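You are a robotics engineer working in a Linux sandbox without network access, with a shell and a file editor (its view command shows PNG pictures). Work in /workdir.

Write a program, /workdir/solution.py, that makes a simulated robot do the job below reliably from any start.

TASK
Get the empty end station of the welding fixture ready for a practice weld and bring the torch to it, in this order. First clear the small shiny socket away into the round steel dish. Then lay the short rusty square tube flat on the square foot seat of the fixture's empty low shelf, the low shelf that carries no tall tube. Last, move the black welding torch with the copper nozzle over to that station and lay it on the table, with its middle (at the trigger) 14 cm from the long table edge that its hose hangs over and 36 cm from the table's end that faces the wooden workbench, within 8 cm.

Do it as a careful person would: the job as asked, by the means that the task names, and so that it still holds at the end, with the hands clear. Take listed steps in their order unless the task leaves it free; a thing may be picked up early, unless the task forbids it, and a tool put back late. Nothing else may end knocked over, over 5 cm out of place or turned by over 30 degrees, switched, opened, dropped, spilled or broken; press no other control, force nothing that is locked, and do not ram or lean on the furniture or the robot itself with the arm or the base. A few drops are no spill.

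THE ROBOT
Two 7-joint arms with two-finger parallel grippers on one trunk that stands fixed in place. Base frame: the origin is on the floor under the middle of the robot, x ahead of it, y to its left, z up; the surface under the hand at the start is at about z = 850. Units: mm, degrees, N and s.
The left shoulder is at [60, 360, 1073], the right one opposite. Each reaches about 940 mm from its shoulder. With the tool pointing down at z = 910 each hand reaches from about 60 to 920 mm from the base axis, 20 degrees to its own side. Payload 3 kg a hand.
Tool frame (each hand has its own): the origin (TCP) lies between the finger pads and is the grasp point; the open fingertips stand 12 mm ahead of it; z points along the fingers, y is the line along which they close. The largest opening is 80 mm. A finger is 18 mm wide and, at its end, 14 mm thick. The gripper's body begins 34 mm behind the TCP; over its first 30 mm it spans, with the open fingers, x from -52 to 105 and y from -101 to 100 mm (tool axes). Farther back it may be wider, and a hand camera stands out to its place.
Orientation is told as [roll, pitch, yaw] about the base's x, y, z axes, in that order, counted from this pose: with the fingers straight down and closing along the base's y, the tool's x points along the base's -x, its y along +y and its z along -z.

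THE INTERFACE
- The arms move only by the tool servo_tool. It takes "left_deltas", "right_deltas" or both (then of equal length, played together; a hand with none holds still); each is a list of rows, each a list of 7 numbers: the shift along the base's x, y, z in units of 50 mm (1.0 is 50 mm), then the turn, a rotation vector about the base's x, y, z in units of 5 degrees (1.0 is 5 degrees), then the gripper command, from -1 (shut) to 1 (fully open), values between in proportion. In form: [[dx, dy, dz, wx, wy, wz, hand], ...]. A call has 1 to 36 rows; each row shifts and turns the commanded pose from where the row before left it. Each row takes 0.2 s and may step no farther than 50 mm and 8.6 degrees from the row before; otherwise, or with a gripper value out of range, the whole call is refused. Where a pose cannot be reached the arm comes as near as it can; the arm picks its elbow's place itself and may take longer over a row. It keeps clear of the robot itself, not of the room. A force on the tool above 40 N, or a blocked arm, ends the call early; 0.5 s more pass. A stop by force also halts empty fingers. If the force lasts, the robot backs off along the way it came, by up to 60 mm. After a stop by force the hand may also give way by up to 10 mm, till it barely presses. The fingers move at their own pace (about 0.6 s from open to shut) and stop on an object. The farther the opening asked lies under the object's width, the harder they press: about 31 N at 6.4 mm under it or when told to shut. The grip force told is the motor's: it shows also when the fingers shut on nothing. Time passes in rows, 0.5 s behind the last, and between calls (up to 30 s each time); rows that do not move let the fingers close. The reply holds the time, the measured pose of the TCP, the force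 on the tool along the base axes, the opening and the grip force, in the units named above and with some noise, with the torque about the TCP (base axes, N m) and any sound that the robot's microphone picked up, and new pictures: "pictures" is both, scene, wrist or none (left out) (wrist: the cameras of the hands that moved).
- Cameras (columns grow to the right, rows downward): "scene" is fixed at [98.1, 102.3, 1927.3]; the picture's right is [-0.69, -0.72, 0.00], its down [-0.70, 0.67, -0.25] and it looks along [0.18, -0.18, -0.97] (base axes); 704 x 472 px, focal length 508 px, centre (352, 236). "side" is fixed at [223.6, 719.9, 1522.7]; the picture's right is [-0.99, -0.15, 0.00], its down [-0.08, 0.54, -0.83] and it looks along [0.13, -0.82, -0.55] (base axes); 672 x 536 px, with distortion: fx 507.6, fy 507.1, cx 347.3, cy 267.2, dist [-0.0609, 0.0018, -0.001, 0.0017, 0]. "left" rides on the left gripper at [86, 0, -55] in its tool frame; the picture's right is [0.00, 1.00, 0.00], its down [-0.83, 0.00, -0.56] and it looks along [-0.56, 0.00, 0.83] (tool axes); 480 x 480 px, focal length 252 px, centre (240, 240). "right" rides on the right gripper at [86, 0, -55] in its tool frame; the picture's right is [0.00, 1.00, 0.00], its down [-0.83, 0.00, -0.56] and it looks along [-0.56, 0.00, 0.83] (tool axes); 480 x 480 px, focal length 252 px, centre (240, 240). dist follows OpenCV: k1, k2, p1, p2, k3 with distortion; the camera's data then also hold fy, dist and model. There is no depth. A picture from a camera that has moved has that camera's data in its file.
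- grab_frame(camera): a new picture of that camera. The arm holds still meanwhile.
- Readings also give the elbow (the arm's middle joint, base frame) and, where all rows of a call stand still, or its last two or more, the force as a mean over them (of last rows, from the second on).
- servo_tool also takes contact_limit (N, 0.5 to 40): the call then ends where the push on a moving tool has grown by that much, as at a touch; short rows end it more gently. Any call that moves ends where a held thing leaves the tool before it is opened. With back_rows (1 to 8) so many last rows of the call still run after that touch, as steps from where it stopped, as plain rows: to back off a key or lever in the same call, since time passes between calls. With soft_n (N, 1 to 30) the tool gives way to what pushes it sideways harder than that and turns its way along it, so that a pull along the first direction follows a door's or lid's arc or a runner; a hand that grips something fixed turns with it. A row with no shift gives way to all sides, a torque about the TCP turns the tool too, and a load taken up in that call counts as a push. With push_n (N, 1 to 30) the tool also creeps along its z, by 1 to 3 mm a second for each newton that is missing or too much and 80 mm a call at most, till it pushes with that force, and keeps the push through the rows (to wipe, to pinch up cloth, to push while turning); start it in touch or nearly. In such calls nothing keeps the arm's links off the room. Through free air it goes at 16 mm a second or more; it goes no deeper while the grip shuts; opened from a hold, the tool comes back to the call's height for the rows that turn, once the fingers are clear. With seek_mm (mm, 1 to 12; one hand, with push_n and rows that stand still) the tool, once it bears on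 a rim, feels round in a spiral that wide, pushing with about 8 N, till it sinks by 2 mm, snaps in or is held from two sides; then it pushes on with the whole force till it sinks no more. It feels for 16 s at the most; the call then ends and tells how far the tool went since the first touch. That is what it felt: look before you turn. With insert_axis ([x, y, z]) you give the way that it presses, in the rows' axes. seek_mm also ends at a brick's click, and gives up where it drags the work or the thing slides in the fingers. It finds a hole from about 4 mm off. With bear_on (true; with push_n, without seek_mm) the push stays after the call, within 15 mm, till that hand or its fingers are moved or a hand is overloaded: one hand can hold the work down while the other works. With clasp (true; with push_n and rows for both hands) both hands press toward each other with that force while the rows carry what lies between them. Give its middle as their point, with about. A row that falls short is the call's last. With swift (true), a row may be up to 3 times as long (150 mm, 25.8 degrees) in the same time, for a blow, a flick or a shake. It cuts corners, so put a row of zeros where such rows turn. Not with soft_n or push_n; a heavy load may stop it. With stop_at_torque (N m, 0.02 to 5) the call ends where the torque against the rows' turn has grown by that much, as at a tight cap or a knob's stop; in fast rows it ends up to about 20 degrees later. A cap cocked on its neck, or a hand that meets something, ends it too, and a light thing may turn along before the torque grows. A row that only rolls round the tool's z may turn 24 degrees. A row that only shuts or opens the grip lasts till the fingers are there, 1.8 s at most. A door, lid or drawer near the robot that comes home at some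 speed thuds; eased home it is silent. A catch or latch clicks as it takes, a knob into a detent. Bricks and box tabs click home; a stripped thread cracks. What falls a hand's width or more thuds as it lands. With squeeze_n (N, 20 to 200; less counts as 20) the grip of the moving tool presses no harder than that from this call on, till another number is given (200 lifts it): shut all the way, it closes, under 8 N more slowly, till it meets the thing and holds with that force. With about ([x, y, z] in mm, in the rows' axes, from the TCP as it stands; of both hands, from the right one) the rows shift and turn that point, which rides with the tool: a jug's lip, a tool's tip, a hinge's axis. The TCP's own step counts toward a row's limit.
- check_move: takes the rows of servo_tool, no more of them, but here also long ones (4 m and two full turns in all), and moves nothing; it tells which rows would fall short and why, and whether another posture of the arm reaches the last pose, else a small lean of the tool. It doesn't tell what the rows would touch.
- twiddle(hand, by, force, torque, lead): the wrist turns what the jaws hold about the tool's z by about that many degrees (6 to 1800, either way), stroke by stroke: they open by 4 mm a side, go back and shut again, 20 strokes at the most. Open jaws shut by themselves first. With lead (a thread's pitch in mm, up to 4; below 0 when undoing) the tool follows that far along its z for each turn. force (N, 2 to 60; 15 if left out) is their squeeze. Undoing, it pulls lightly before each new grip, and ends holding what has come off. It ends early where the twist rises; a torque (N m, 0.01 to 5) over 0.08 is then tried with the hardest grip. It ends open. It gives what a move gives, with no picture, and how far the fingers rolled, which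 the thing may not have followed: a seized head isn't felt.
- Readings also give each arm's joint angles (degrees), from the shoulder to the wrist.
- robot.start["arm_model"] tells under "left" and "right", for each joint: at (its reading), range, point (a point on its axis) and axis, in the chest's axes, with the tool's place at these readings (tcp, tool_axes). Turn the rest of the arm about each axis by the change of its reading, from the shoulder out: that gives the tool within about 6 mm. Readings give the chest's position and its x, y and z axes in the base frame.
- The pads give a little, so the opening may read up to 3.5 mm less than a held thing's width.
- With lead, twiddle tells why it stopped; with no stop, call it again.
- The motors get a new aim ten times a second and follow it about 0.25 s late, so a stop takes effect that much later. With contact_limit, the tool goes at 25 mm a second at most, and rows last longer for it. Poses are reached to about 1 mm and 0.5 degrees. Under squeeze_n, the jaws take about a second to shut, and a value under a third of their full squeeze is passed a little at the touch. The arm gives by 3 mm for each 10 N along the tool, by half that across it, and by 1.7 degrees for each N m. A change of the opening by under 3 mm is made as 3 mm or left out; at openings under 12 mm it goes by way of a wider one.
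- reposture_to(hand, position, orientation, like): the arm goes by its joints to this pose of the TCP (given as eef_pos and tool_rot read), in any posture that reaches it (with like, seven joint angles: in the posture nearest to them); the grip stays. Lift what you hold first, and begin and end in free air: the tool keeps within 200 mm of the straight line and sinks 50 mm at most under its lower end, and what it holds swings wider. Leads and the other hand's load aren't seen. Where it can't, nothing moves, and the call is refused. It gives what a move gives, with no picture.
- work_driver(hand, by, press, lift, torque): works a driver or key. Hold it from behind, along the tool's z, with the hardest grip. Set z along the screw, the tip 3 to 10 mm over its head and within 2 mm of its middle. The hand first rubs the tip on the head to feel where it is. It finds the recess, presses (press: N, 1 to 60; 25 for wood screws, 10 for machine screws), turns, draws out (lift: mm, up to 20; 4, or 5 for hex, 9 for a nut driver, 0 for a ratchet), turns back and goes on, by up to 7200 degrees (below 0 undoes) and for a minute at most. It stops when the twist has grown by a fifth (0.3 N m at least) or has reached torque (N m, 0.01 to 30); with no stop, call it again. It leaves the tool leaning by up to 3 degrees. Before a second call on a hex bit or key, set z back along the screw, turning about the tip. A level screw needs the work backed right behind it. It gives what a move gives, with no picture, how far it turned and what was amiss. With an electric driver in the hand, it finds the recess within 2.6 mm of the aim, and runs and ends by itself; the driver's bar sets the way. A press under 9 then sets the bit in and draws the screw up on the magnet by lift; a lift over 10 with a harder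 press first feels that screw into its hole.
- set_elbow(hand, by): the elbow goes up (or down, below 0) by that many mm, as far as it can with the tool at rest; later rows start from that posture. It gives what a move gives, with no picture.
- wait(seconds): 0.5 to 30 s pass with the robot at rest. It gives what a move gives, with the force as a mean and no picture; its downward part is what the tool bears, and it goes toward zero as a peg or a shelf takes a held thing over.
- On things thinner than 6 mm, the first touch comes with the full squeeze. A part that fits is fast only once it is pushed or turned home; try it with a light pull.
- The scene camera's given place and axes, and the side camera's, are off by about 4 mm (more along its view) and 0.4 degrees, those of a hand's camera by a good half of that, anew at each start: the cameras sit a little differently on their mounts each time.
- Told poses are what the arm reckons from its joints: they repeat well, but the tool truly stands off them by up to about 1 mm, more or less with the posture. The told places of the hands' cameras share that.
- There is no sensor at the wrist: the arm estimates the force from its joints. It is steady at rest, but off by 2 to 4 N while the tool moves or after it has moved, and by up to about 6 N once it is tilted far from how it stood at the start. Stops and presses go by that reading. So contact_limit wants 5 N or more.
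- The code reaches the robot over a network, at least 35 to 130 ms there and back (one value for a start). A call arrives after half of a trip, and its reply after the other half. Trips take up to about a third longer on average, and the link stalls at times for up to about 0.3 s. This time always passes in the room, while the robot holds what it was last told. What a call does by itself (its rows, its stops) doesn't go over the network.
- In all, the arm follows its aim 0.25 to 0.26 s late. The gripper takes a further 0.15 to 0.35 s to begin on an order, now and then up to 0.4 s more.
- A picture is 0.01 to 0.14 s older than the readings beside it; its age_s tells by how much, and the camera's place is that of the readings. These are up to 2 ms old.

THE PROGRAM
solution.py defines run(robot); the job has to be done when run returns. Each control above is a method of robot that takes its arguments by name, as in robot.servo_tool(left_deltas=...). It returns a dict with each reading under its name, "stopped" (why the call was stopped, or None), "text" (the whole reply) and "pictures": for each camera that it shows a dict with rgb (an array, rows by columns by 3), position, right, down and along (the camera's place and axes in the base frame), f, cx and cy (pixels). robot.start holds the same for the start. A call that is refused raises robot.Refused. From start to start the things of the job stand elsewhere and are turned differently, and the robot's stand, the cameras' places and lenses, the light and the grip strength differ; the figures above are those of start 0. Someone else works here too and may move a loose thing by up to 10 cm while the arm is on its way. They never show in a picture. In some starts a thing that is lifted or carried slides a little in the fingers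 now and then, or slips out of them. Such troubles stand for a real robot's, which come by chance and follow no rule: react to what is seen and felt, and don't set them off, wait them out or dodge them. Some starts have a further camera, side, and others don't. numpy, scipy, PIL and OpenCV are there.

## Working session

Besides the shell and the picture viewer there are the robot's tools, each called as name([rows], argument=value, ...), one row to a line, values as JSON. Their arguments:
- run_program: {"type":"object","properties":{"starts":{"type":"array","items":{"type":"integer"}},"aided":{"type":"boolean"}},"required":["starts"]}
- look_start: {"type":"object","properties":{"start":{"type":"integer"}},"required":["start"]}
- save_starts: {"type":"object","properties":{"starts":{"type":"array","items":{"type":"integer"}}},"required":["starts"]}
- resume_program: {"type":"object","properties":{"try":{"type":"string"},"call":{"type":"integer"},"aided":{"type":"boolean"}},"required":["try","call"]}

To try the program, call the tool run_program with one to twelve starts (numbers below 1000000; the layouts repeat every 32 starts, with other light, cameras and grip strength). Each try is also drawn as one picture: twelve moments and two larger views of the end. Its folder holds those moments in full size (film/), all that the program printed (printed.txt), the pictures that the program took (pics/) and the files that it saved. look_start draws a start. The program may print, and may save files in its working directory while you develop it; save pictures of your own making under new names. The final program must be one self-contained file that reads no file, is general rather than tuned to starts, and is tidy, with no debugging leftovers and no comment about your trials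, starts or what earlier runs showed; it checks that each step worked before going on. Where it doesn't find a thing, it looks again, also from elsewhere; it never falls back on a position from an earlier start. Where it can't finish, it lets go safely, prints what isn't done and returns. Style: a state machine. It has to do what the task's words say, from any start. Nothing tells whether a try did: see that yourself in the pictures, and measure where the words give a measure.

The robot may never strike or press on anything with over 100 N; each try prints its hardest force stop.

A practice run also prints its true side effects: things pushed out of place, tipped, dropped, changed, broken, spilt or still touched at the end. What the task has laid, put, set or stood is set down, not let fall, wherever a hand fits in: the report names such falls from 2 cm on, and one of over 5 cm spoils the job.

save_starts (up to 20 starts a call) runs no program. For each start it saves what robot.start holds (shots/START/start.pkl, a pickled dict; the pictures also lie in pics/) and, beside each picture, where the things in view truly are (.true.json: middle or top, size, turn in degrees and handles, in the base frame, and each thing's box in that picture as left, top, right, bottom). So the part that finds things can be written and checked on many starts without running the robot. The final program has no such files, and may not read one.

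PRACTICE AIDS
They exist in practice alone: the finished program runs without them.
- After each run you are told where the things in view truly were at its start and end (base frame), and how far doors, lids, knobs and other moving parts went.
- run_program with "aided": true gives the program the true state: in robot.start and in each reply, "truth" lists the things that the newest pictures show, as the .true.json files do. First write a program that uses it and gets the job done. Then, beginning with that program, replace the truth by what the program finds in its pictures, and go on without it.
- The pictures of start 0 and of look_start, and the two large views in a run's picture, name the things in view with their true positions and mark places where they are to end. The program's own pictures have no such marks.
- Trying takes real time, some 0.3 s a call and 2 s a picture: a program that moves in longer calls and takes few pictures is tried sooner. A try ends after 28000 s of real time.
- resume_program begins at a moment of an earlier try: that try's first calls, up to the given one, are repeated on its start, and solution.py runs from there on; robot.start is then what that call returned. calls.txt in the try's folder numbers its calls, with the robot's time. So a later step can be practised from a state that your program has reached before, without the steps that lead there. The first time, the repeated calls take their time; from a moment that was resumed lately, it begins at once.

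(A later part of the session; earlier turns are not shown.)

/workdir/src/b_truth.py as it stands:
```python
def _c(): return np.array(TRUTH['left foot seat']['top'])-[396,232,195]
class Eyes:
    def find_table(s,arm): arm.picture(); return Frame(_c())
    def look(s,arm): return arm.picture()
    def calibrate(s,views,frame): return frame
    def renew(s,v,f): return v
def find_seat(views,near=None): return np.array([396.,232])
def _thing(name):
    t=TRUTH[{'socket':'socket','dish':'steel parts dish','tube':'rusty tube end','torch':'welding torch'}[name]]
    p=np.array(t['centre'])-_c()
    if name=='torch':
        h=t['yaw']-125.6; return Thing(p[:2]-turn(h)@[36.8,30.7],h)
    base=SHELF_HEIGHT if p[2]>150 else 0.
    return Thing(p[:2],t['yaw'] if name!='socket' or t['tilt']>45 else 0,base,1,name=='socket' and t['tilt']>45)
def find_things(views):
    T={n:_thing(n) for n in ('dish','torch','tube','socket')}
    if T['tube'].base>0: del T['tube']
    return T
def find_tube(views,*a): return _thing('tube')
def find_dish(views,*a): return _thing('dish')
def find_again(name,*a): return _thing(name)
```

```bash
cd /workdir && ls && cat build.sh && wc -l src/*.py && cat src/a_head.py src/c_room.py
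```

```text
boxes.py
build.sh
cover.py
data.py
dev.py
fix.py
hand.py
lg.sh
lib.py
odd.py
pics
runs
shots
solution.py
src
start0
summ.py
summ2.py
t_find.py
t_hand.py
t_prof.py
t_table.py
t_torch.py
t_v.py
v
#!/bin/bash
# build.sh truth|eyes|final
cd /workdir
case $1 in
 truth) cat src/a_head.py src/b_truth.py src/c_room.py src/d_arm.py src/e_job.py src/z_spy.py > solution.py;;
 eyes) cat src/a_head.py src/c_room.py src/b_eyes.py src/d_arm.py src/e_job.py src/z_spy.py > solution.py;;
 final) cat src/a_head.py src/c_room.py src/b_eyes.py src/d_arm.py src/e_job.py > solution.py;;
esac
  126 src/a_head.py
  375 src/b_eyes.py
   21 src/b_truth.py
  161 src/c_room.py
  100 src/d_arm.py
  455 src/e_job.py
   53 src/t1.py
   21 src/t2.py
   50 src/z_spy.py
 1362 total
"""Ready the empty end station of the welding fixture and bring the torch to it.

The right arm does the work and its hand camera does the seeing; the left arm is parked.
Lengths are in mm and angles in degrees. Once the table is found, everything is told in the
table frame: its origin is the top's corner between the long edge next to the robot and the end
that faces the workbench, x runs into the table, y along the long edge and z up.
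A hand pose is [x, y, z, yaw, lean]; a positive lean tips the hand so that its camera rises.
"""
import heapq
import itertools
from dataclasses import dataclass, replace

import cv2
import numpy as np
from scipy import ndimage, signal
from scipy.optimize import least_squares
from scipy.spatial.transform import Rotation

TABLE_HEIGHT = 850.0
HOLE_PITCH, HOLE_RADIUS, HOLE_CHAMFER = 50.0, 8.0, 1.0
TORCH_GOAL, TORCH_TOLERANCE = np.array([140.0, 360.0]), 80.0
HOSE_HEADING = -52.0    # the way in which its hose lets the torch lie at the station

SOCKET_RADIUS, SOCKET_BORE, SOCKET_LENGTH = 9.5, 6.0, 28.0
TUBE_LENGTH, TUBE_SIDE = 70.0, 25.0
DISH_RADIUS, DISH_HEIGHT, DISH_FLOOR_RADIUS, DISH_FLOOR = 75.0, 42.0, 62.0, 14.0

# The torch, from the point of its handle's axis beside the trigger; x runs toward the neck.
TORCH_AXIS_HEIGHT, TORCH_BEND = 18.0, 35.0
TORCH_MIDDLE = np.array([24.0, 19.0])
TORCH_TRIGGER = np.array([0.0, 22.5])
TORCH_NOZZLE = np.array([220.0, 50.0])
TORCH_GRIP = np.array([-50.0, 0.0])
TORCH_RODS = [  # from, to, radius: handle, trigger, sleeve, neck, bend, nozzle
    ((-150, 0, 18), (52, 0, 18), 19), ((-25, 23, 17), (22, 22, 17), 7), ((66, 0, 19), (112, 0, 19), 11),
    ((112, 0, 20), (148, 0, 21), 7), ((148, 0, 21), (188, 27, 22), 7), ((194, 31, 22), (240, 64, 22), 11)]

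# The fixture as boxes (low corner, high corner), from the middle of the empty station's seat.
SHELF_HEIGHT, SEAT_HALF = 195.0, 51.0
SHELF_BOX = ((-111, -51, -11), (139, 69, 0))
FIXTURE_BOXES = [
    SHELF_BOX,
    ((-64, -45, 0), (-52, 44, 8)),            # front stop bar
    ((-41, 50, 0), (34, 60, 8)),              # side stop bar
    ((-81, -205, -195), (125, 745, -185)),    # base plate
    ((-62, -205, -185), (70, -108, -160)),    # foot of the tall post
    ((-42, -180, -185), (10, -132, 275)),     # tall post
    ((-34, -235, 243), (60, 33, 420)),        # clamp head over the seat
    ((-35, -24, -185), (12, 24, -11)),        # leg of the shelf
    ((-35, 80, -185), (-7, 106, -158)),       # knurled bolt
    ((-35, 195, -185), (100, 315, -160)),     # foot of the middle station
    ((-8, 232, -185), (42, 282, 50)),         # its leg
    ((-36, 190, 45), (210, 360, 170)),        # its shelf and clamp
    ((-126, 468, -11), (137, 595, 15)),       # the other low shelf
    ((-42, 495, -185), (60, 750, 505))]       # the tall tube, its post and clamp head

CAMERA_PLACE = np.array([86.0, 0.0, -55.0])
CAMERA_AXES = np.array([[0.0, 1.0, 0.0], [-0.83, 0.0, -0.56], [-0.56, 0.0, 0.83]])
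FINGERS_DOWN = np.diag([-1.0, 1.0, -1.0])
WIDEST = 80.0


class Setback(Exception):
    """A step did not go as planned; the state machine looks again and retries."""


# ---------------------------------------------------------------- geometry

def turn(degrees):
    """The 2 x 2 rotation matrix."""
    c, s = np.cos(np.radians(degrees)), np.sin(np.radians(degrees))
    return np.array([[c, -s], [s, c]])


def wrap(degrees, period=360.0):
    return (degrees + period / 2) % period - period / 2


def about_z(degrees):
    return Rotation.from_euler("z", degrees, degrees=True).as_matrix()


def tool_axes(pose):
    """The tool's x, y and z axes as columns, for one pose or an array of them."""
    angles = np.asarray(pose, float)[..., [4, 3]]
    return Rotation.from_euler("yz", angles, degrees=True).as_matrix() @ FINGERS_DOWN


def shifted(pose, x=0.0, y=0.0, z=0.0):
    return np.asarray(pose, float) + [x, y, z, 0, 0]


def camera_pose(x, y, z, yaw, lean):
    """The hand pose that puts the hand camera at x, y, z."""
    pose = np.array([x, y, z, yaw, lean], float)
    pose[:3] -= tool_axes(pose) @ CAMERA_PLACE
    return pose


@dataclass
class Frame:
    """A level frame, told in the base frame."""
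    origin: np.ndarray
    yaw: float = 0.0

    def to_base(self, pose):
        place = self.origin + about_z(self.yaw) @ pose[:3]
        return np.array([*place, pose[3] + self.yaw, pose[4]])

    def from_base(self, pose):
        place = about_z(-self.yaw) @ (pose[:3] - self.origin)
        return np.array([*place, pose[3] - self.yaw, pose[4]])


@dataclass
class Thing:
    """Where a loose thing lies: its middle, its heading and the height of what it rests on."""
    xy: np.ndarray
    heading: float = 0.0
    base: float = 0.0
    score: float = 0.0
    lying: bool = False

    def point(self, local):
        return self.xy + np.asarray(local, float) @ turn(self.heading).T


# ---------------------------------------------------------------- keeping clear

def box_points(low, high, step=16.0):
    """Points on the faces of a box."""
    ticks = [np.linspace(a, b, int(np.ceil((b - a) / step)) + 1) for a, b in zip(low, high)]
    points = np.array(list(itertools.product(*ticks)))
    return points[((points == low) | (points == high)).any(axis=1)]


def wrist_points():
    """The wrist behind the gripper: a cylinder round the tool's z."""
    angle, z = np.meshgrid(np.radians(np.arange(0, 360, 24)), np.linspace(-280, -100, 19))
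    return np.stack([46 * np.cos(angle), 46 * np.sin(angle), z], -1).reshape(-1, 3)


HAND_POINTS = np.vstack([
    box_points((-20, -101, -62), (20, 101, -34), 13),    # gripper's body, lower part
    box_points((-31, -102, -100), (31, 102, -62), 20),   # and upper part
    box_points((-52, -19, -85), (-28, 19, -41)),         # box on its back
    box_points((72, -13, -86), (110, 13, -47)),          # camera
    box_points((30, -6, -92), (72, 6, -70)),             # camera's bracket
    box_points((-35, -89, -152), (35, -40, -104)),       # guiding grip on the wrist
    wrist_points()])
FINGER_POINTS = np.vstack([box_points((-9, 0, -8), (9, 14, 12), 7),
                           box_points((-10, 4, -34), (10, 26, -16), 10)])


def finger_points(opening):
    finger = FINGER_POINTS + [0, opening / 2, 0]
    return np.vstack([finger, finger * [1, -1, 1]])


def box_distance(points, low, high):
    """Signed distance from points to a box."""
    beyond = np.maximum(np.subtract(low, points), points - high)
    outside = np.sqrt((np.maximum(beyond, 0) ** 2).sum(-1))
    return outside + np.minimum(beyond.max(-1), 0)


def rod_distance(points, start, end, radius):
    along = np.subtract(end, start)
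    share = np.clip((points - start) @ along / (along @ along), 0, 1)
    return np.linalg.norm(points - start - share[..., None] * along, axis=-1) - radius


def thing_distance(name, thing, points):
    """Distance from points to the loose thing of that name."""
    local = (points - [*thing.xy, thing.base]) @ about_z(thing.heading)
    if name == "torch":
        return np.min([rod_distance(local, *rod) for rod in TORCH_RODS], axis=0)
    if name == "dish":
        section = np.stack([np.hypot(local[..., 0], local[..., 1]), local[..., 2]], -1)
        return rod_distance(section, (DISH_FLOOR_RADIUS + 2, DISH_FLOOR - 4), (DISH_RADIUS - 2, DISH_HEIGHT - 2), 2)
    size = thing_size(name, thing)
    return box_distance(local, size * [-0.5, -0.5, 0], size * [0.5, 0.5, 1])


def thing_size(name, thing):
    """Length, width and height of the tube or the socket as it lies."""
    if name == "tube":
        return np.array([TUBE_LENGTH, TUBE_SIDE, TUBE_SIDE])
    across = 2 * SOCKET_RADIUS
    return np.array([SOCKET_LENGTH, across, across] if thing.lying else [across, across, SOCKET_LENGTH])


def thing_points(name, thing):
    """Points that outline the loose thing of that name."""
    if name == "torch":
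        ring = np.array([[0, 1, 0], [0, -1, 0], [0, 0, -1], [1, 0, 0]])
        local = np.vstack([(np.linspace(start, end, 10)[:, None] + ring * radius).reshape(-1, 3)
                           for start, end, radius in TORCH_RODS])
    else:
        size = thing_size(name, thing)
        local = box_points(size * [-0.5, -0.5, 0], size * [0.5, 0.5, 1], 13)
    return local @ about_z(thing.heading).T + [*thing.xy, thing.base]


def sweep(path, step=15.0):
    """Poses along a path of waypoints, about a step apart at the hand's far ends."""
    poses = [np.asarray(path[0], float)]
    for start, end in zip(path, path[1:]):
        change = np.subtract(end, start)
        way = np.linalg.norm(change[:3]) + 2 * abs(change[3]) + 4 * abs(change[4])
        poses.extend(np.linspace(start, end, int(np.ceil(way / step)) + 1)[1:])
    return np.array(poses)


class Room:
    """What is known to stand on the table, and how far the hand keeps from it."""

    def __init__(self, shoulder, seat):
        self.shoulder, self.seat = shoulder, seat
        self.things = {}

    def fixture_distance(self, points):
        local = points.reshape(-1, 3) - [*self.seat, SHELF_HEIGHT]
        distance = 50.0
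        for low, high in FIXTURE_BOXES:
            near = local[local[:, 0] > low[0] - distance]
            near = near[(near[:, 2] < high[2] + distance) & (near[:, 2] > low[2] - distance)]
            if len(near):
                distance = min(distance, box_distance(near, low, high).min())
        return distance

    def things_distance(self, points, ignore=()):
        distance = 50.0
        for name, thing in self.things.items():
            low = points[np.abs(points[..., 2] - thing.base) < 70]
            if name not in ignore and len(low):
                distance = min(distance, thing_distance(name, thing, low).min())
        return distance

    def elbow_room(self, poses):
        """How much farther the arm could fold, as the distance of its wrist from its shoulder."""
        along = tool_axes(poses)[:, :, 2]
        offset = poses[:, :3] - 207 * along - self.shoulder
        axial = (offset * along).sum(-1)
        radial = np.sqrt((offset ** 2).sum(-1) - axial ** 2)
        return np.hypot(axial, radial - 88).min() - 175

    def clearance(self, path, opening, ignore=(), load=None):
        """The least room of the hand and its load along a path, as a share of the room wanted.

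        The load is a set of points in the tool frame. The named things do not count, and the
        fingers and the load may come right down on the table and the seat.
        """
        poses = sweep(path)
        to_table = tool_axes(poses).transpose(0, 2, 1)
        hand = HAND_POINTS @ to_table + poses[:, None, :3]
        tips = finger_points(opening) if load is None else np.vstack([finger_points(opening), load])
        tips = tips @ to_table + poses[:, None, :3]
        on_seat = (np.abs(tips[..., :2] - self.seat).max(-1) < SEAT_HALF) & (tips[..., 2] > SHELF_HEIGHT - 8)
        return min(self.fixture_distance(hand) / 25, self.fixture_distance(tips[~on_seat]) / 12,
                   self.things_distance(hand, ignore) / 10, self.things_distance(tips, ignore) / 10,
                   hand[..., 2].min() / 10, self.elbow_room(poses) / 55)

    def route(self, start, end, opening, load=None):
        """Waypoints to the end: straight if that is clear, else up and back from the fixture."""
        routes = [[end]]
        top = max(start[2], end[2])
        for lane, height, rise in itertools.product((600, -230, -290, -340), (0, 90, 150, 250), (True, False)):
            height = max(top, height)
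            legs = []
            for pose in (start, end):
                back, up = min(0, self.seat[0] + lane - pose[0]), height - pose[2]
                legs.append([shifted(pose, z=up) if rise else shifted(pose, x=back), shifted(pose, x=back, z=up)])
            routes.append([*legs[0], *legs[1][::-1], end])
        wanted = min(1.0, *(self.clearance([pose], opening, load=load) - 0.05 for pose in (start, end)))
        rooms = {}
        for waypoints in routes:
            key = np.array(waypoints).tobytes()
            if key not in rooms:
                rooms[key] = self.clearance([start, *waypoints], opening, load=load), waypoints
                if rooms[key][0] >= wanted:
                    return waypoints
        room, waypoints = max(rooms.values(), key=lambda entry: entry[0])
        if room < min(0.25, wanted - 0.1):
            raise Setback("there is no clear way for the hand")
        return waypoints
```

```bash
cd /workdir && cat src/b_eyes.py
```

```text
# ---------------------------------------------------------------- seeing

WORK_AREA = (0, 0), (315, 620)    # the table in front of the fixture


def around(xy, reach):
    """The low and the high corner of a square."""
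    return np.subtract(xy, reach), np.add(xy, reach)


class Patch:
    """A rectangle of a level plane, sampled like a picture: rows run along x, columns along y."""

    def __init__(self, low, high, z=0.0, step=1.0):
        self.low, self.z, self.step = np.array(low, float), z, step
        self.shape = tuple(np.ceil((np.array(high) - self.low) / step).astype(int) + 1)

    def places(self):
        return self.low + self.step * np.moveaxis(np.indices(self.shape), 0, -1)

    def within(self, low, high):
        places = self.places()
        return ((places >= low) & (places <= high)).all(-1)

    def sample(self, field, xy):
        cells = (np.moveaxis(np.asarray(xy), -1, 0).T - self.low).T / self.step
        return ndimage.map_coordinates(field, cells, order=1)

    def peak(self, field):
        """The place and the value of a field's maximum."""
        cell = np.array(np.unravel_index(np.argmax(field), field.shape))
        top, fine = field[tuple(cell)], cell.astype(float)
        for axis, unit in enumerate(np.eye(2, dtype=int)):
            if 0 < cell[axis] < field.shape[axis] - 1:
                before, after = field[tuple(cell - unit)], field[tuple(cell + unit)]
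                fine[axis] += (after - before) / (2 * (2 * top - before - after) + 1e-9)
        return self.low + self.step * fine, float(top)


class View:
    """A picture of the hand camera: its brightness, its redness, and where the camera stood."""

    def __init__(self, picture, opening):
        self.lens = np.array([[picture["f"], 0, picture["cx"]], [0, picture["f"], picture["cy"]], [0, 0, 1]])
        self.told_place = np.array(picture["position"], float)
        self.told_axes = np.array([picture["right"], picture["down"], picture["along"]], float)
        self.place, self.axes = self.told_place, self.told_axes
        self.free = self.past_the_hand(picture["rgb"].shape[:2], opening)
        red, green, blue = np.moveaxis(picture["rgb"].astype(np.float32) + 15, -1, 0)
        redness = cv2.GaussianBlur(np.log(red / np.sqrt(green * blue)), (0, 0), 1.0)
        self.layers = np.dstack([np.log((red + green + blue) / 3), redness - np.median(redness[self.free > 0])])

    def past_the_hand(self, shape, opening):
        """The mask of the pixels that the fingers and the gripper's body leave free."""
        hand = np.zeros(shape, np.uint8)
        body = np.array(list(itertools.product((0, 24), (-100, 100), (-33,))))
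        for part in (*np.split(finger_points(opening), 2), body):
            pixels = (part - CAMERA_PLACE) @ CAMERA_AXES.T @ self.lens.T
            cv2.fillConvexPoly(hand, cv2.convexHull((pixels[:, :2] / pixels[:, 2:]).astype(np.int32)), 1)
        return 1 - cv2.dilate(hand, np.ones((15, 15), np.uint8))

    def located(self, frame, mount):
        """Tell the camera's pose in this frame; the mount is its true shift and turn from the told pose."""
        to_frame = about_z(-frame.yaw)
        self.place = to_frame @ (self.told_place + mount[:3] @ self.told_axes - frame.origin)
        self.axes = Rotation.from_rotvec(mount[3:], degrees=True).as_matrix() @ self.told_axes @ to_frame.T
        return self

    def project(self, points):
        pixels = (points - self.place) @ self.axes.T @ self.lens.T
        return pixels[..., :2] / np.maximum(pixels[..., 2:], 1)

    def plan(self, patch):
        """The layers as seen from above if all lay in the patch's plane, and the mask of what is seen."""
        offset = np.array([*patch.low, patch.z]) - self.place
        to_camera = self.axes @ np.column_stack([[0, patch.step, 0], [patch.step, 0, 0], offset])
        options = dict(M=self.lens @ to_camera, dsize=patch.shape[::-1], flags=cv2.INTER_LINEAR | cv2.WARP_INVERSE_MAP)
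        pixels_per_cell = patch.step * self.lens[0, 0] / abs(offset[2])
        layers = cv2.GaussianBlur(self.layers, (0, 0), 0.3 * pixels_per_cell) if pixels_per_cell > 1.5 else self.layers
        away = patch.places() - self.place[:2]
        ahead = away @ self.axes[2, :2] + offset[2] * self.axes[2, 2] > 20
        steep = np.linalg.norm(away, axis=-1) < -2.6 * offset[2]
        seen = cv2.erode(cv2.warpPerspective(self.free, **options), np.ones((5, 5), np.uint8)) * ahead * steep
        return cv2.warpPerspective(layers, borderMode=cv2.BORDER_REPLICATE, **options), seen.astype(np.float32)

    def slopes(self, patch):
        """The layers' gradients in the patch's plane, per cell, as x + iy; and the mask of what is seen."""
        layers, seen = self.plan(patch)
        layers = cv2.GaussianBlur(layers, (0, 0), 0.8)
        along_x, along_y = (cv2.Scharr(layers, cv2.CV_32F, dx, 1 - dx, scale=1 / 32) for dx in (0, 1))
        return (along_x + 1j * along_y) * seen[..., None], seen


def correlate(field, kernel):
    """The real part of the correlation of two complex pictures."""
    return signal.fftconvolve(np.complex64(field), np.complex64(kernel[::-1, ::-1].conj()), "same").real


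def ring_kernel(radius, step, power=1):
    """Unit normals of a circle, raised to a power, spread over about a cell and summing to one."""
    size = int(radius / step) + 3
    rows, columns = np.mgrid[-size:size + 1, -size:size + 1]
    weight = np.exp(-0.5 * ((np.hypot(rows, columns) - radius / step) / 0.7) ** 2)
    return weight / weight.sum() * np.exp(1j * power * np.arctan2(columns, rows))


def hole_map(view, patch):
    """How much each place looks like the middle of a hole, from 0 to 1, and the mask of what is seen."""
    slopes, seen = view.slopes(patch)
    slope = slopes[..., 0]
    size = int(2 * HOLE_RADIUS / patch.step) + 1
    whole = cv2.erode(seen, np.ones((size, size), np.uint8))
    return correlate(slope / (np.abs(slope) + 0.05), ring_kernel(HOLE_RADIUS, patch.step)) * whole, whole


def lattice(yaw, phase, low, high):
    """The sites of a grid of holes, for indices from low to high."""
    steps = np.stack(np.meshgrid(*map(np.arange, low, high), indexing="ij"), -1)
    return (phase + HOLE_PITCH * steps) @ turn(yaw).T


def find_corner(views):
    """The table frame as seen in these views, from where its grid of holes begins; or None."""
    patch = Patch(*around(views[0].place[:2] + [200, 0], 520), step=2.0)
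    maps, masks = zip(*(hole_map(view, patch) for view in views))
    holes, seen = np.sum(maps, 0) / np.maximum(np.sum(masks, 0), 1), np.max(masks, 0)
    holes -= np.maximum(cv2.dilate(holes, np.uint8(np.abs(ring_kernel(14, patch.step)) > 0.008)), 0)
    peaks = (holes == ndimage.maximum_filter(holes, 9)) & (holes > 0.15)
    spots, yaws = patch.places()[peaks], np.arange(-30, 30, 0.2)
    if len(spots) < 20:
        return None
    waves = np.array([np.exp(2j * np.pi * spots @ turn(yaw) / HOLE_PITCH).mean(0) for yaw in yaws])
    best = np.argmax(np.abs(waves).sum(1))
    yaw, phase = yaws[best], np.angle(waves[best]) / (2 * np.pi) * HOLE_PITCH
    sites = lattice(yaw, phase, (-5, -25), (25, 25))
    found = np.clip(patch.sample(ndimage.maximum_filter(holes, 3), sites) * 10 - 1.3, 0, 1)
    gain = (found - 0.12) * patch.sample(seen, sites)
    beyond = gain[::-1, ::-1].cumsum(0).cumsum(1)[::-1, ::-1]
    i, j = np.unravel_index(np.argmax(beyond), beyond.shape)
    bare_row, bare_column = gain[i - 1, j:].sum(), gain[i:, j - 1].sum()
    if min(i, j) == 0 or beyond[i, j] < 15 or max(bare_row, bare_column) > -0.3:
        return None
    return Frame(np.array([*(sites[i, j] - turn(yaw) @ [HOLE_PITCH / 2, HOLE_PITCH / 2]), TABLE_HEIGHT]), yaw)


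def sighted_holes(view):
    """The holes in front of the fixture that a view shows well: where they are, and their pixels."""
    patch = Patch((0, 0), (320, 700))
    holes, seen = hole_map(view, patch)
    sightings = []
    for site in lattice(0, HOLE_PITCH / 2, (0, 0), (6, 14)).reshape(-1, 2):
        near = Patch(*around(site, 8))
        row, column = (near.low - patch.low).astype(int)
        window = np.s_[row:row + near.shape[0], column:column + near.shape[1]]
        xy, score = near.peak(holes[window])
        if score > 0.33 and seen[window].all() and np.abs(xy - site).max() < 7:
            sightings.append([*site, -HOLE_CHAMFER, *view.project(np.array([*xy, 0]))])
    return np.reshape(sightings, (-1, 5))


class Eyes:
    """The hand camera, with the correction of its mount."""

    def __init__(self, arm):
        self.arm, self.mount = arm, np.zeros(6)

    def look(self):
        return View(self.arm.picture(), self.arm.width).located(self.arm.frame, self.mount)

    def calibrate(self, views):
        """Fit the camera's mount and the arm's table frame to the holes in these views."""
        first = self.arm.frame
        spread = np.array([2, 2, 2, 0.3, 0.3, 0.3, 5, 5, 2, 1])

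        def apply(values):
            self.mount, self.arm.frame = values[:6], Frame(first.origin + values[6:9], first.yaw + values[9])
            return [view.located(self.arm.frame, self.mount) for view in views]

        def misfit(values):
            errors = [view.project(holes[:, :3]) - holes[:, 3:] for view, holes in zip(apply(values), sightings)]
            return np.concatenate([np.vstack(errors).ravel(), values / spread])

        values = np.concatenate([self.mount, np.zeros(4)])
        for _ in range(2):
            sightings = [sighted_holes(view) for view in apply(values)]
            if sum(map(len, sightings)) > 30:
                values = least_squares(misfit, values, loss="soft_l1", f_scale=0.7).x
        apply(values)


def pooled(views, patch, measure):
    """The mean of a measure of the views' gradients. What lies in the patch's plane adds up in it."""
    total, count = 0, 0.25 * len(views)
    for view in views:
        slopes, seen = view.slopes(patch)
        if seen.any():
            grain = np.median(np.abs(slopes[..., 0][seen > 0]))
            total, count = total + measure(slopes, 2 * grain + 0.008), count + seen
    return total / count if np.ndim(count) else np.zeros(patch.shape, complex)


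def edges(slopes, faint):
    """Edges of either sign, as a strength up to one with twice the angle of their normal."""
    doubled = slopes ** 2 @ [1, 4]
    return doubled / (np.abs(doubled) + faint ** 2)


def brightening(slopes, faint):
    """The way in which it gets brighter, with a strength up to one."""
    return slopes[..., 0] / (np.abs(slopes[..., 0]) + 2 * faint)


def rectangle(low, high):
    (x0, y0), (x1, y1) = low, high
    return [((x0, y0), (x1, y0)), ((x0, y1), (x1, y1)), ((x0, y0), (x0, y1)), ((x1, y0), (x1, y1))]


def line_kernel(lines, heading, step):
    """Straight edges, turned by the heading, in the form that `edges` gives them."""
    ends = np.array(lines, float) @ turn(heading).T / step
    size = int(np.abs(ends).max()) + 4
    kernel, count = np.zeros((2 * size + 1,) * 2, complex), 0
    for start, end in ends:
        cells = np.linspace(start, end, int(np.linalg.norm(end - start)) + 1) + size
        normal, weight = complex(*(end - start)) * 1j, len(cells) ** -0.5
        for corner in itertools.product((0, 1), repeat=2):
            index = cells.astype(int) + corner
            share = (1 - np.abs(cells - index)).prod(1)
            np.add.at(kernel, tuple(index.T), weight * share * (normal / abs(normal)) ** 2)
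        count += weight * len(cells)
    return kernel / count


def best_fit(patch, headings, score):
    """The place and the heading at which score(heading), a field on the patch, is highest."""
    fits = [(*patch.peak(score(heading)), heading) for heading in headings]
    xy, top, heading = max(fits, key=lambda fit: fit[1])
    return Thing(xy, heading, score=top)


def free_of(things, patch, margin):
    """The mask of the patch's places that keep this margin from the things and lie outside the dish."""
    places = patch.places()
    points = np.dstack([places, np.full(patch.shape, TORCH_AXIS_HEIGHT)])
    free = np.ones(patch.shape, bool)
    for name, thing in things.items():
        if name == "dish":
            free &= np.linalg.norm(places - thing.xy, axis=-1) > DISH_FLOOR_RADIUS + margin
        else:
            free &= thing_distance(name, thing, points) > margin
    return free


def find_seat(views, low, high):
    """The middle of the empty seat, from the outline of its shelf and of the two stop bars on it."""
    score, margin = 0, 140
    for low_corner, high_corner in FIXTURE_BOXES[:3]:
        patch = Patch(np.subtract(low, margin), np.add(high, margin), SHELF_HEIGHT + high_corner[2], 1.5)
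        lines = rectangle(low_corner[:2], high_corner[:2])
        weight = 0.6 if high_corner[2] == 0 else 0.2
        score += weight * correlate(pooled(views, patch, edges), line_kernel(lines, 0, patch.step))
    xy, top = patch.peak(score * patch.within(low, high))
    return Thing(xy, score=top)


def find_dish(views, low, high):
    """The dish, from the circles of its rim and of its floor."""
    score = 0
    for radius, z in ((DISH_RADIUS - 1, DISH_HEIGHT), (DISH_FLOOR_RADIUS, DISH_FLOOR)):
        patch = Patch(np.subtract(low, DISH_RADIUS), np.add(high, DISH_RADIUS), z, 2.0)
        score += correlate(pooled(views, patch, edges), ring_kernel(radius, patch.step, 2)) / 2
    xy, top = patch.peak(score)
    return Thing(xy, score=top)


def find_box(views, low, high, size, z, others, headings, step):
    """The best outline of a level rectangle at this height; each of its four sides must show."""
    patch = Patch(np.subtract(low, size[0] / 2 + 5), np.add(high, size[0] / 2 + 5), z, step)
    field = pooled(views, patch, edges)
    allowed = free_of(others, patch, size[1] / 2 - 2) & patch.within(low, high)
    sides = rectangle(np.multiply(size, -0.5), np.multiply(size, 0.5))

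    def score(heading):
        each = [correlate(field, line_kernel([side], heading, step)) for side in sides]
        return allowed * np.sqrt(np.maximum(each, 0)).mean(0) ** 2

    return best_fit(patch, headings, score)


def find_tube(views, low, high, base, others, headings=range(0, 180, 4), step=1.5):
    """The tube, from the outline of its top face."""
    size = (TUBE_LENGTH, TUBE_SIDE - 1)
    return replace(find_box(views, low, high, size, base + TUBE_SIDE - 0.5, others, headings, step), base=base)


def find_standing_socket(views, low, high, base, others, step=1.0):
    """The socket, from the bright ring of its top."""
    patch = Patch(np.subtract(low, 15), np.add(high, 15), base + SOCKET_LENGTH, step)
    field = pooled(views, patch, brightening)
    allowed = free_of(others, patch, 3) & patch.within(low, high)
    inner, outer = (correlate(field, ring_kernel(radius, step)) for radius in (SOCKET_BORE, SOCKET_RADIUS))
    xy, top = patch.peak(allowed * (inner - outer) / 2)
    return Thing(xy, base=base, score=top)


def find_lying_socket(views, low, high, base, others, headings=range(0, 180, 10), step=1.0):
    """The socket on its side, from its outline."""
    size = (SOCKET_LENGTH, 2 * SOCKET_RADIUS)
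    return replace(find_box(views, low, high, size, base + SOCKET_RADIUS, others, headings, step), base=base, lying=True)


def red_bars(views, low, high):
    """Longish red or copper things at the torch's height, each with its length as its score."""
    patch = Patch(low, high, TORCH_AXIS_HEIGHT + 4)
    plans = [view.plan(patch) for view in views]
    red = sum((layers[..., 1] > 0.22) * seen for layers, seen in plans)
    labels, count = ndimage.label(red > 0.5 * np.maximum(sum(seen for _, seen in plans), 1))
    bars = []
    for label in range(1, count + 1):
        places = patch.places()[labels == label]
        if len(places) > 150:
            spreads, axes = np.linalg.eigh(np.cov(places.T))
            heading = np.degrees(np.arctan2(axes[1, 1], axes[0, 1]))
            bars.append(Thing(places.mean(0), heading, score=np.sqrt(12 * spreads[1])))
    return [bar for bar in bars if 35 < bar.score < 85]


def find_torch(views, low, high):
    """The torch, from its red trigger and its copper nozzle."""
    span = TORCH_NOZZLE - TORCH_TRIGGER
    best = Thing(np.zeros(2))
    for trigger, nozzle in itertools.permutations(red_bars(views, low, high), 2):
        seen = nozzle.xy - trigger.xy
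        heading = wrap(np.degrees(np.arctan2(seen[1], seen[0]) - np.arctan2(span[1], span[0])))
        misfit = max(abs(np.linalg.norm(seen) - np.linalg.norm(span)), abs(wrap(trigger.heading - heading, 180)),
                     abs(wrap(nozzle.heading - heading - TORCH_BEND, 180)))
        if 1 - misfit / 30 > best.score:
            origin = (trigger.xy + nozzle.xy - turn(heading) @ (TORCH_TRIGGER + TORCH_NOZZLE)) / 2
            best = Thing(origin, heading, score=1 - misfit / 30)
    return best


def sure(thing, least):
    """The thing if it was seen with at least this score, else None."""
    return thing if thing.score >= least else None


def find_socket(views, things):
    """The socket in the dish, or else on the table, standing or lying; or None."""
    others = {name: thing for name, thing in things.items() if name != "socket"}
    if "dish" in things:
        floor = (*around(things["dish"].xy, DISH_FLOOR_RADIUS - 12), DISH_FLOOR, {})
        socket = sure(find_standing_socket(views, *floor), 0.15) or sure(find_lying_socket(views, *floor), 0.3)
        if socket:
            return socket
    table = (*WORK_AREA, 0.0, others)
    return sure(find_standing_socket(views, *table), 0.19) or sure(find_lying_socket(views, *table), 0.4)


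def find_again(name, views, things):
    """The named thing as these close views show it near its last place; or None."""
    before = things[name]
    near = (*around(before.xy, 20), before.base, {})
    if name == "tube":
        return sure(find_tube(views, *near, before.heading + np.arange(-14, 15, 2), step=1.0), 0.25)
    if name == "socket" and before.lying:
        return sure(find_lying_socket(views, *near, before.heading + np.arange(-20, 21, 5)), 0.25)
    if name == "socket":
        return sure(find_standing_socket(views, *near), 0.19)
    trigger = before.point(TORCH_TRIGGER)
    for bar in red_bars(views, *around(trigger, 60)):
        if abs(wrap(bar.heading - before.heading, 180)) < 10:
            return replace(before, xy=before.xy + bar.xy - trigger)
    return None
```

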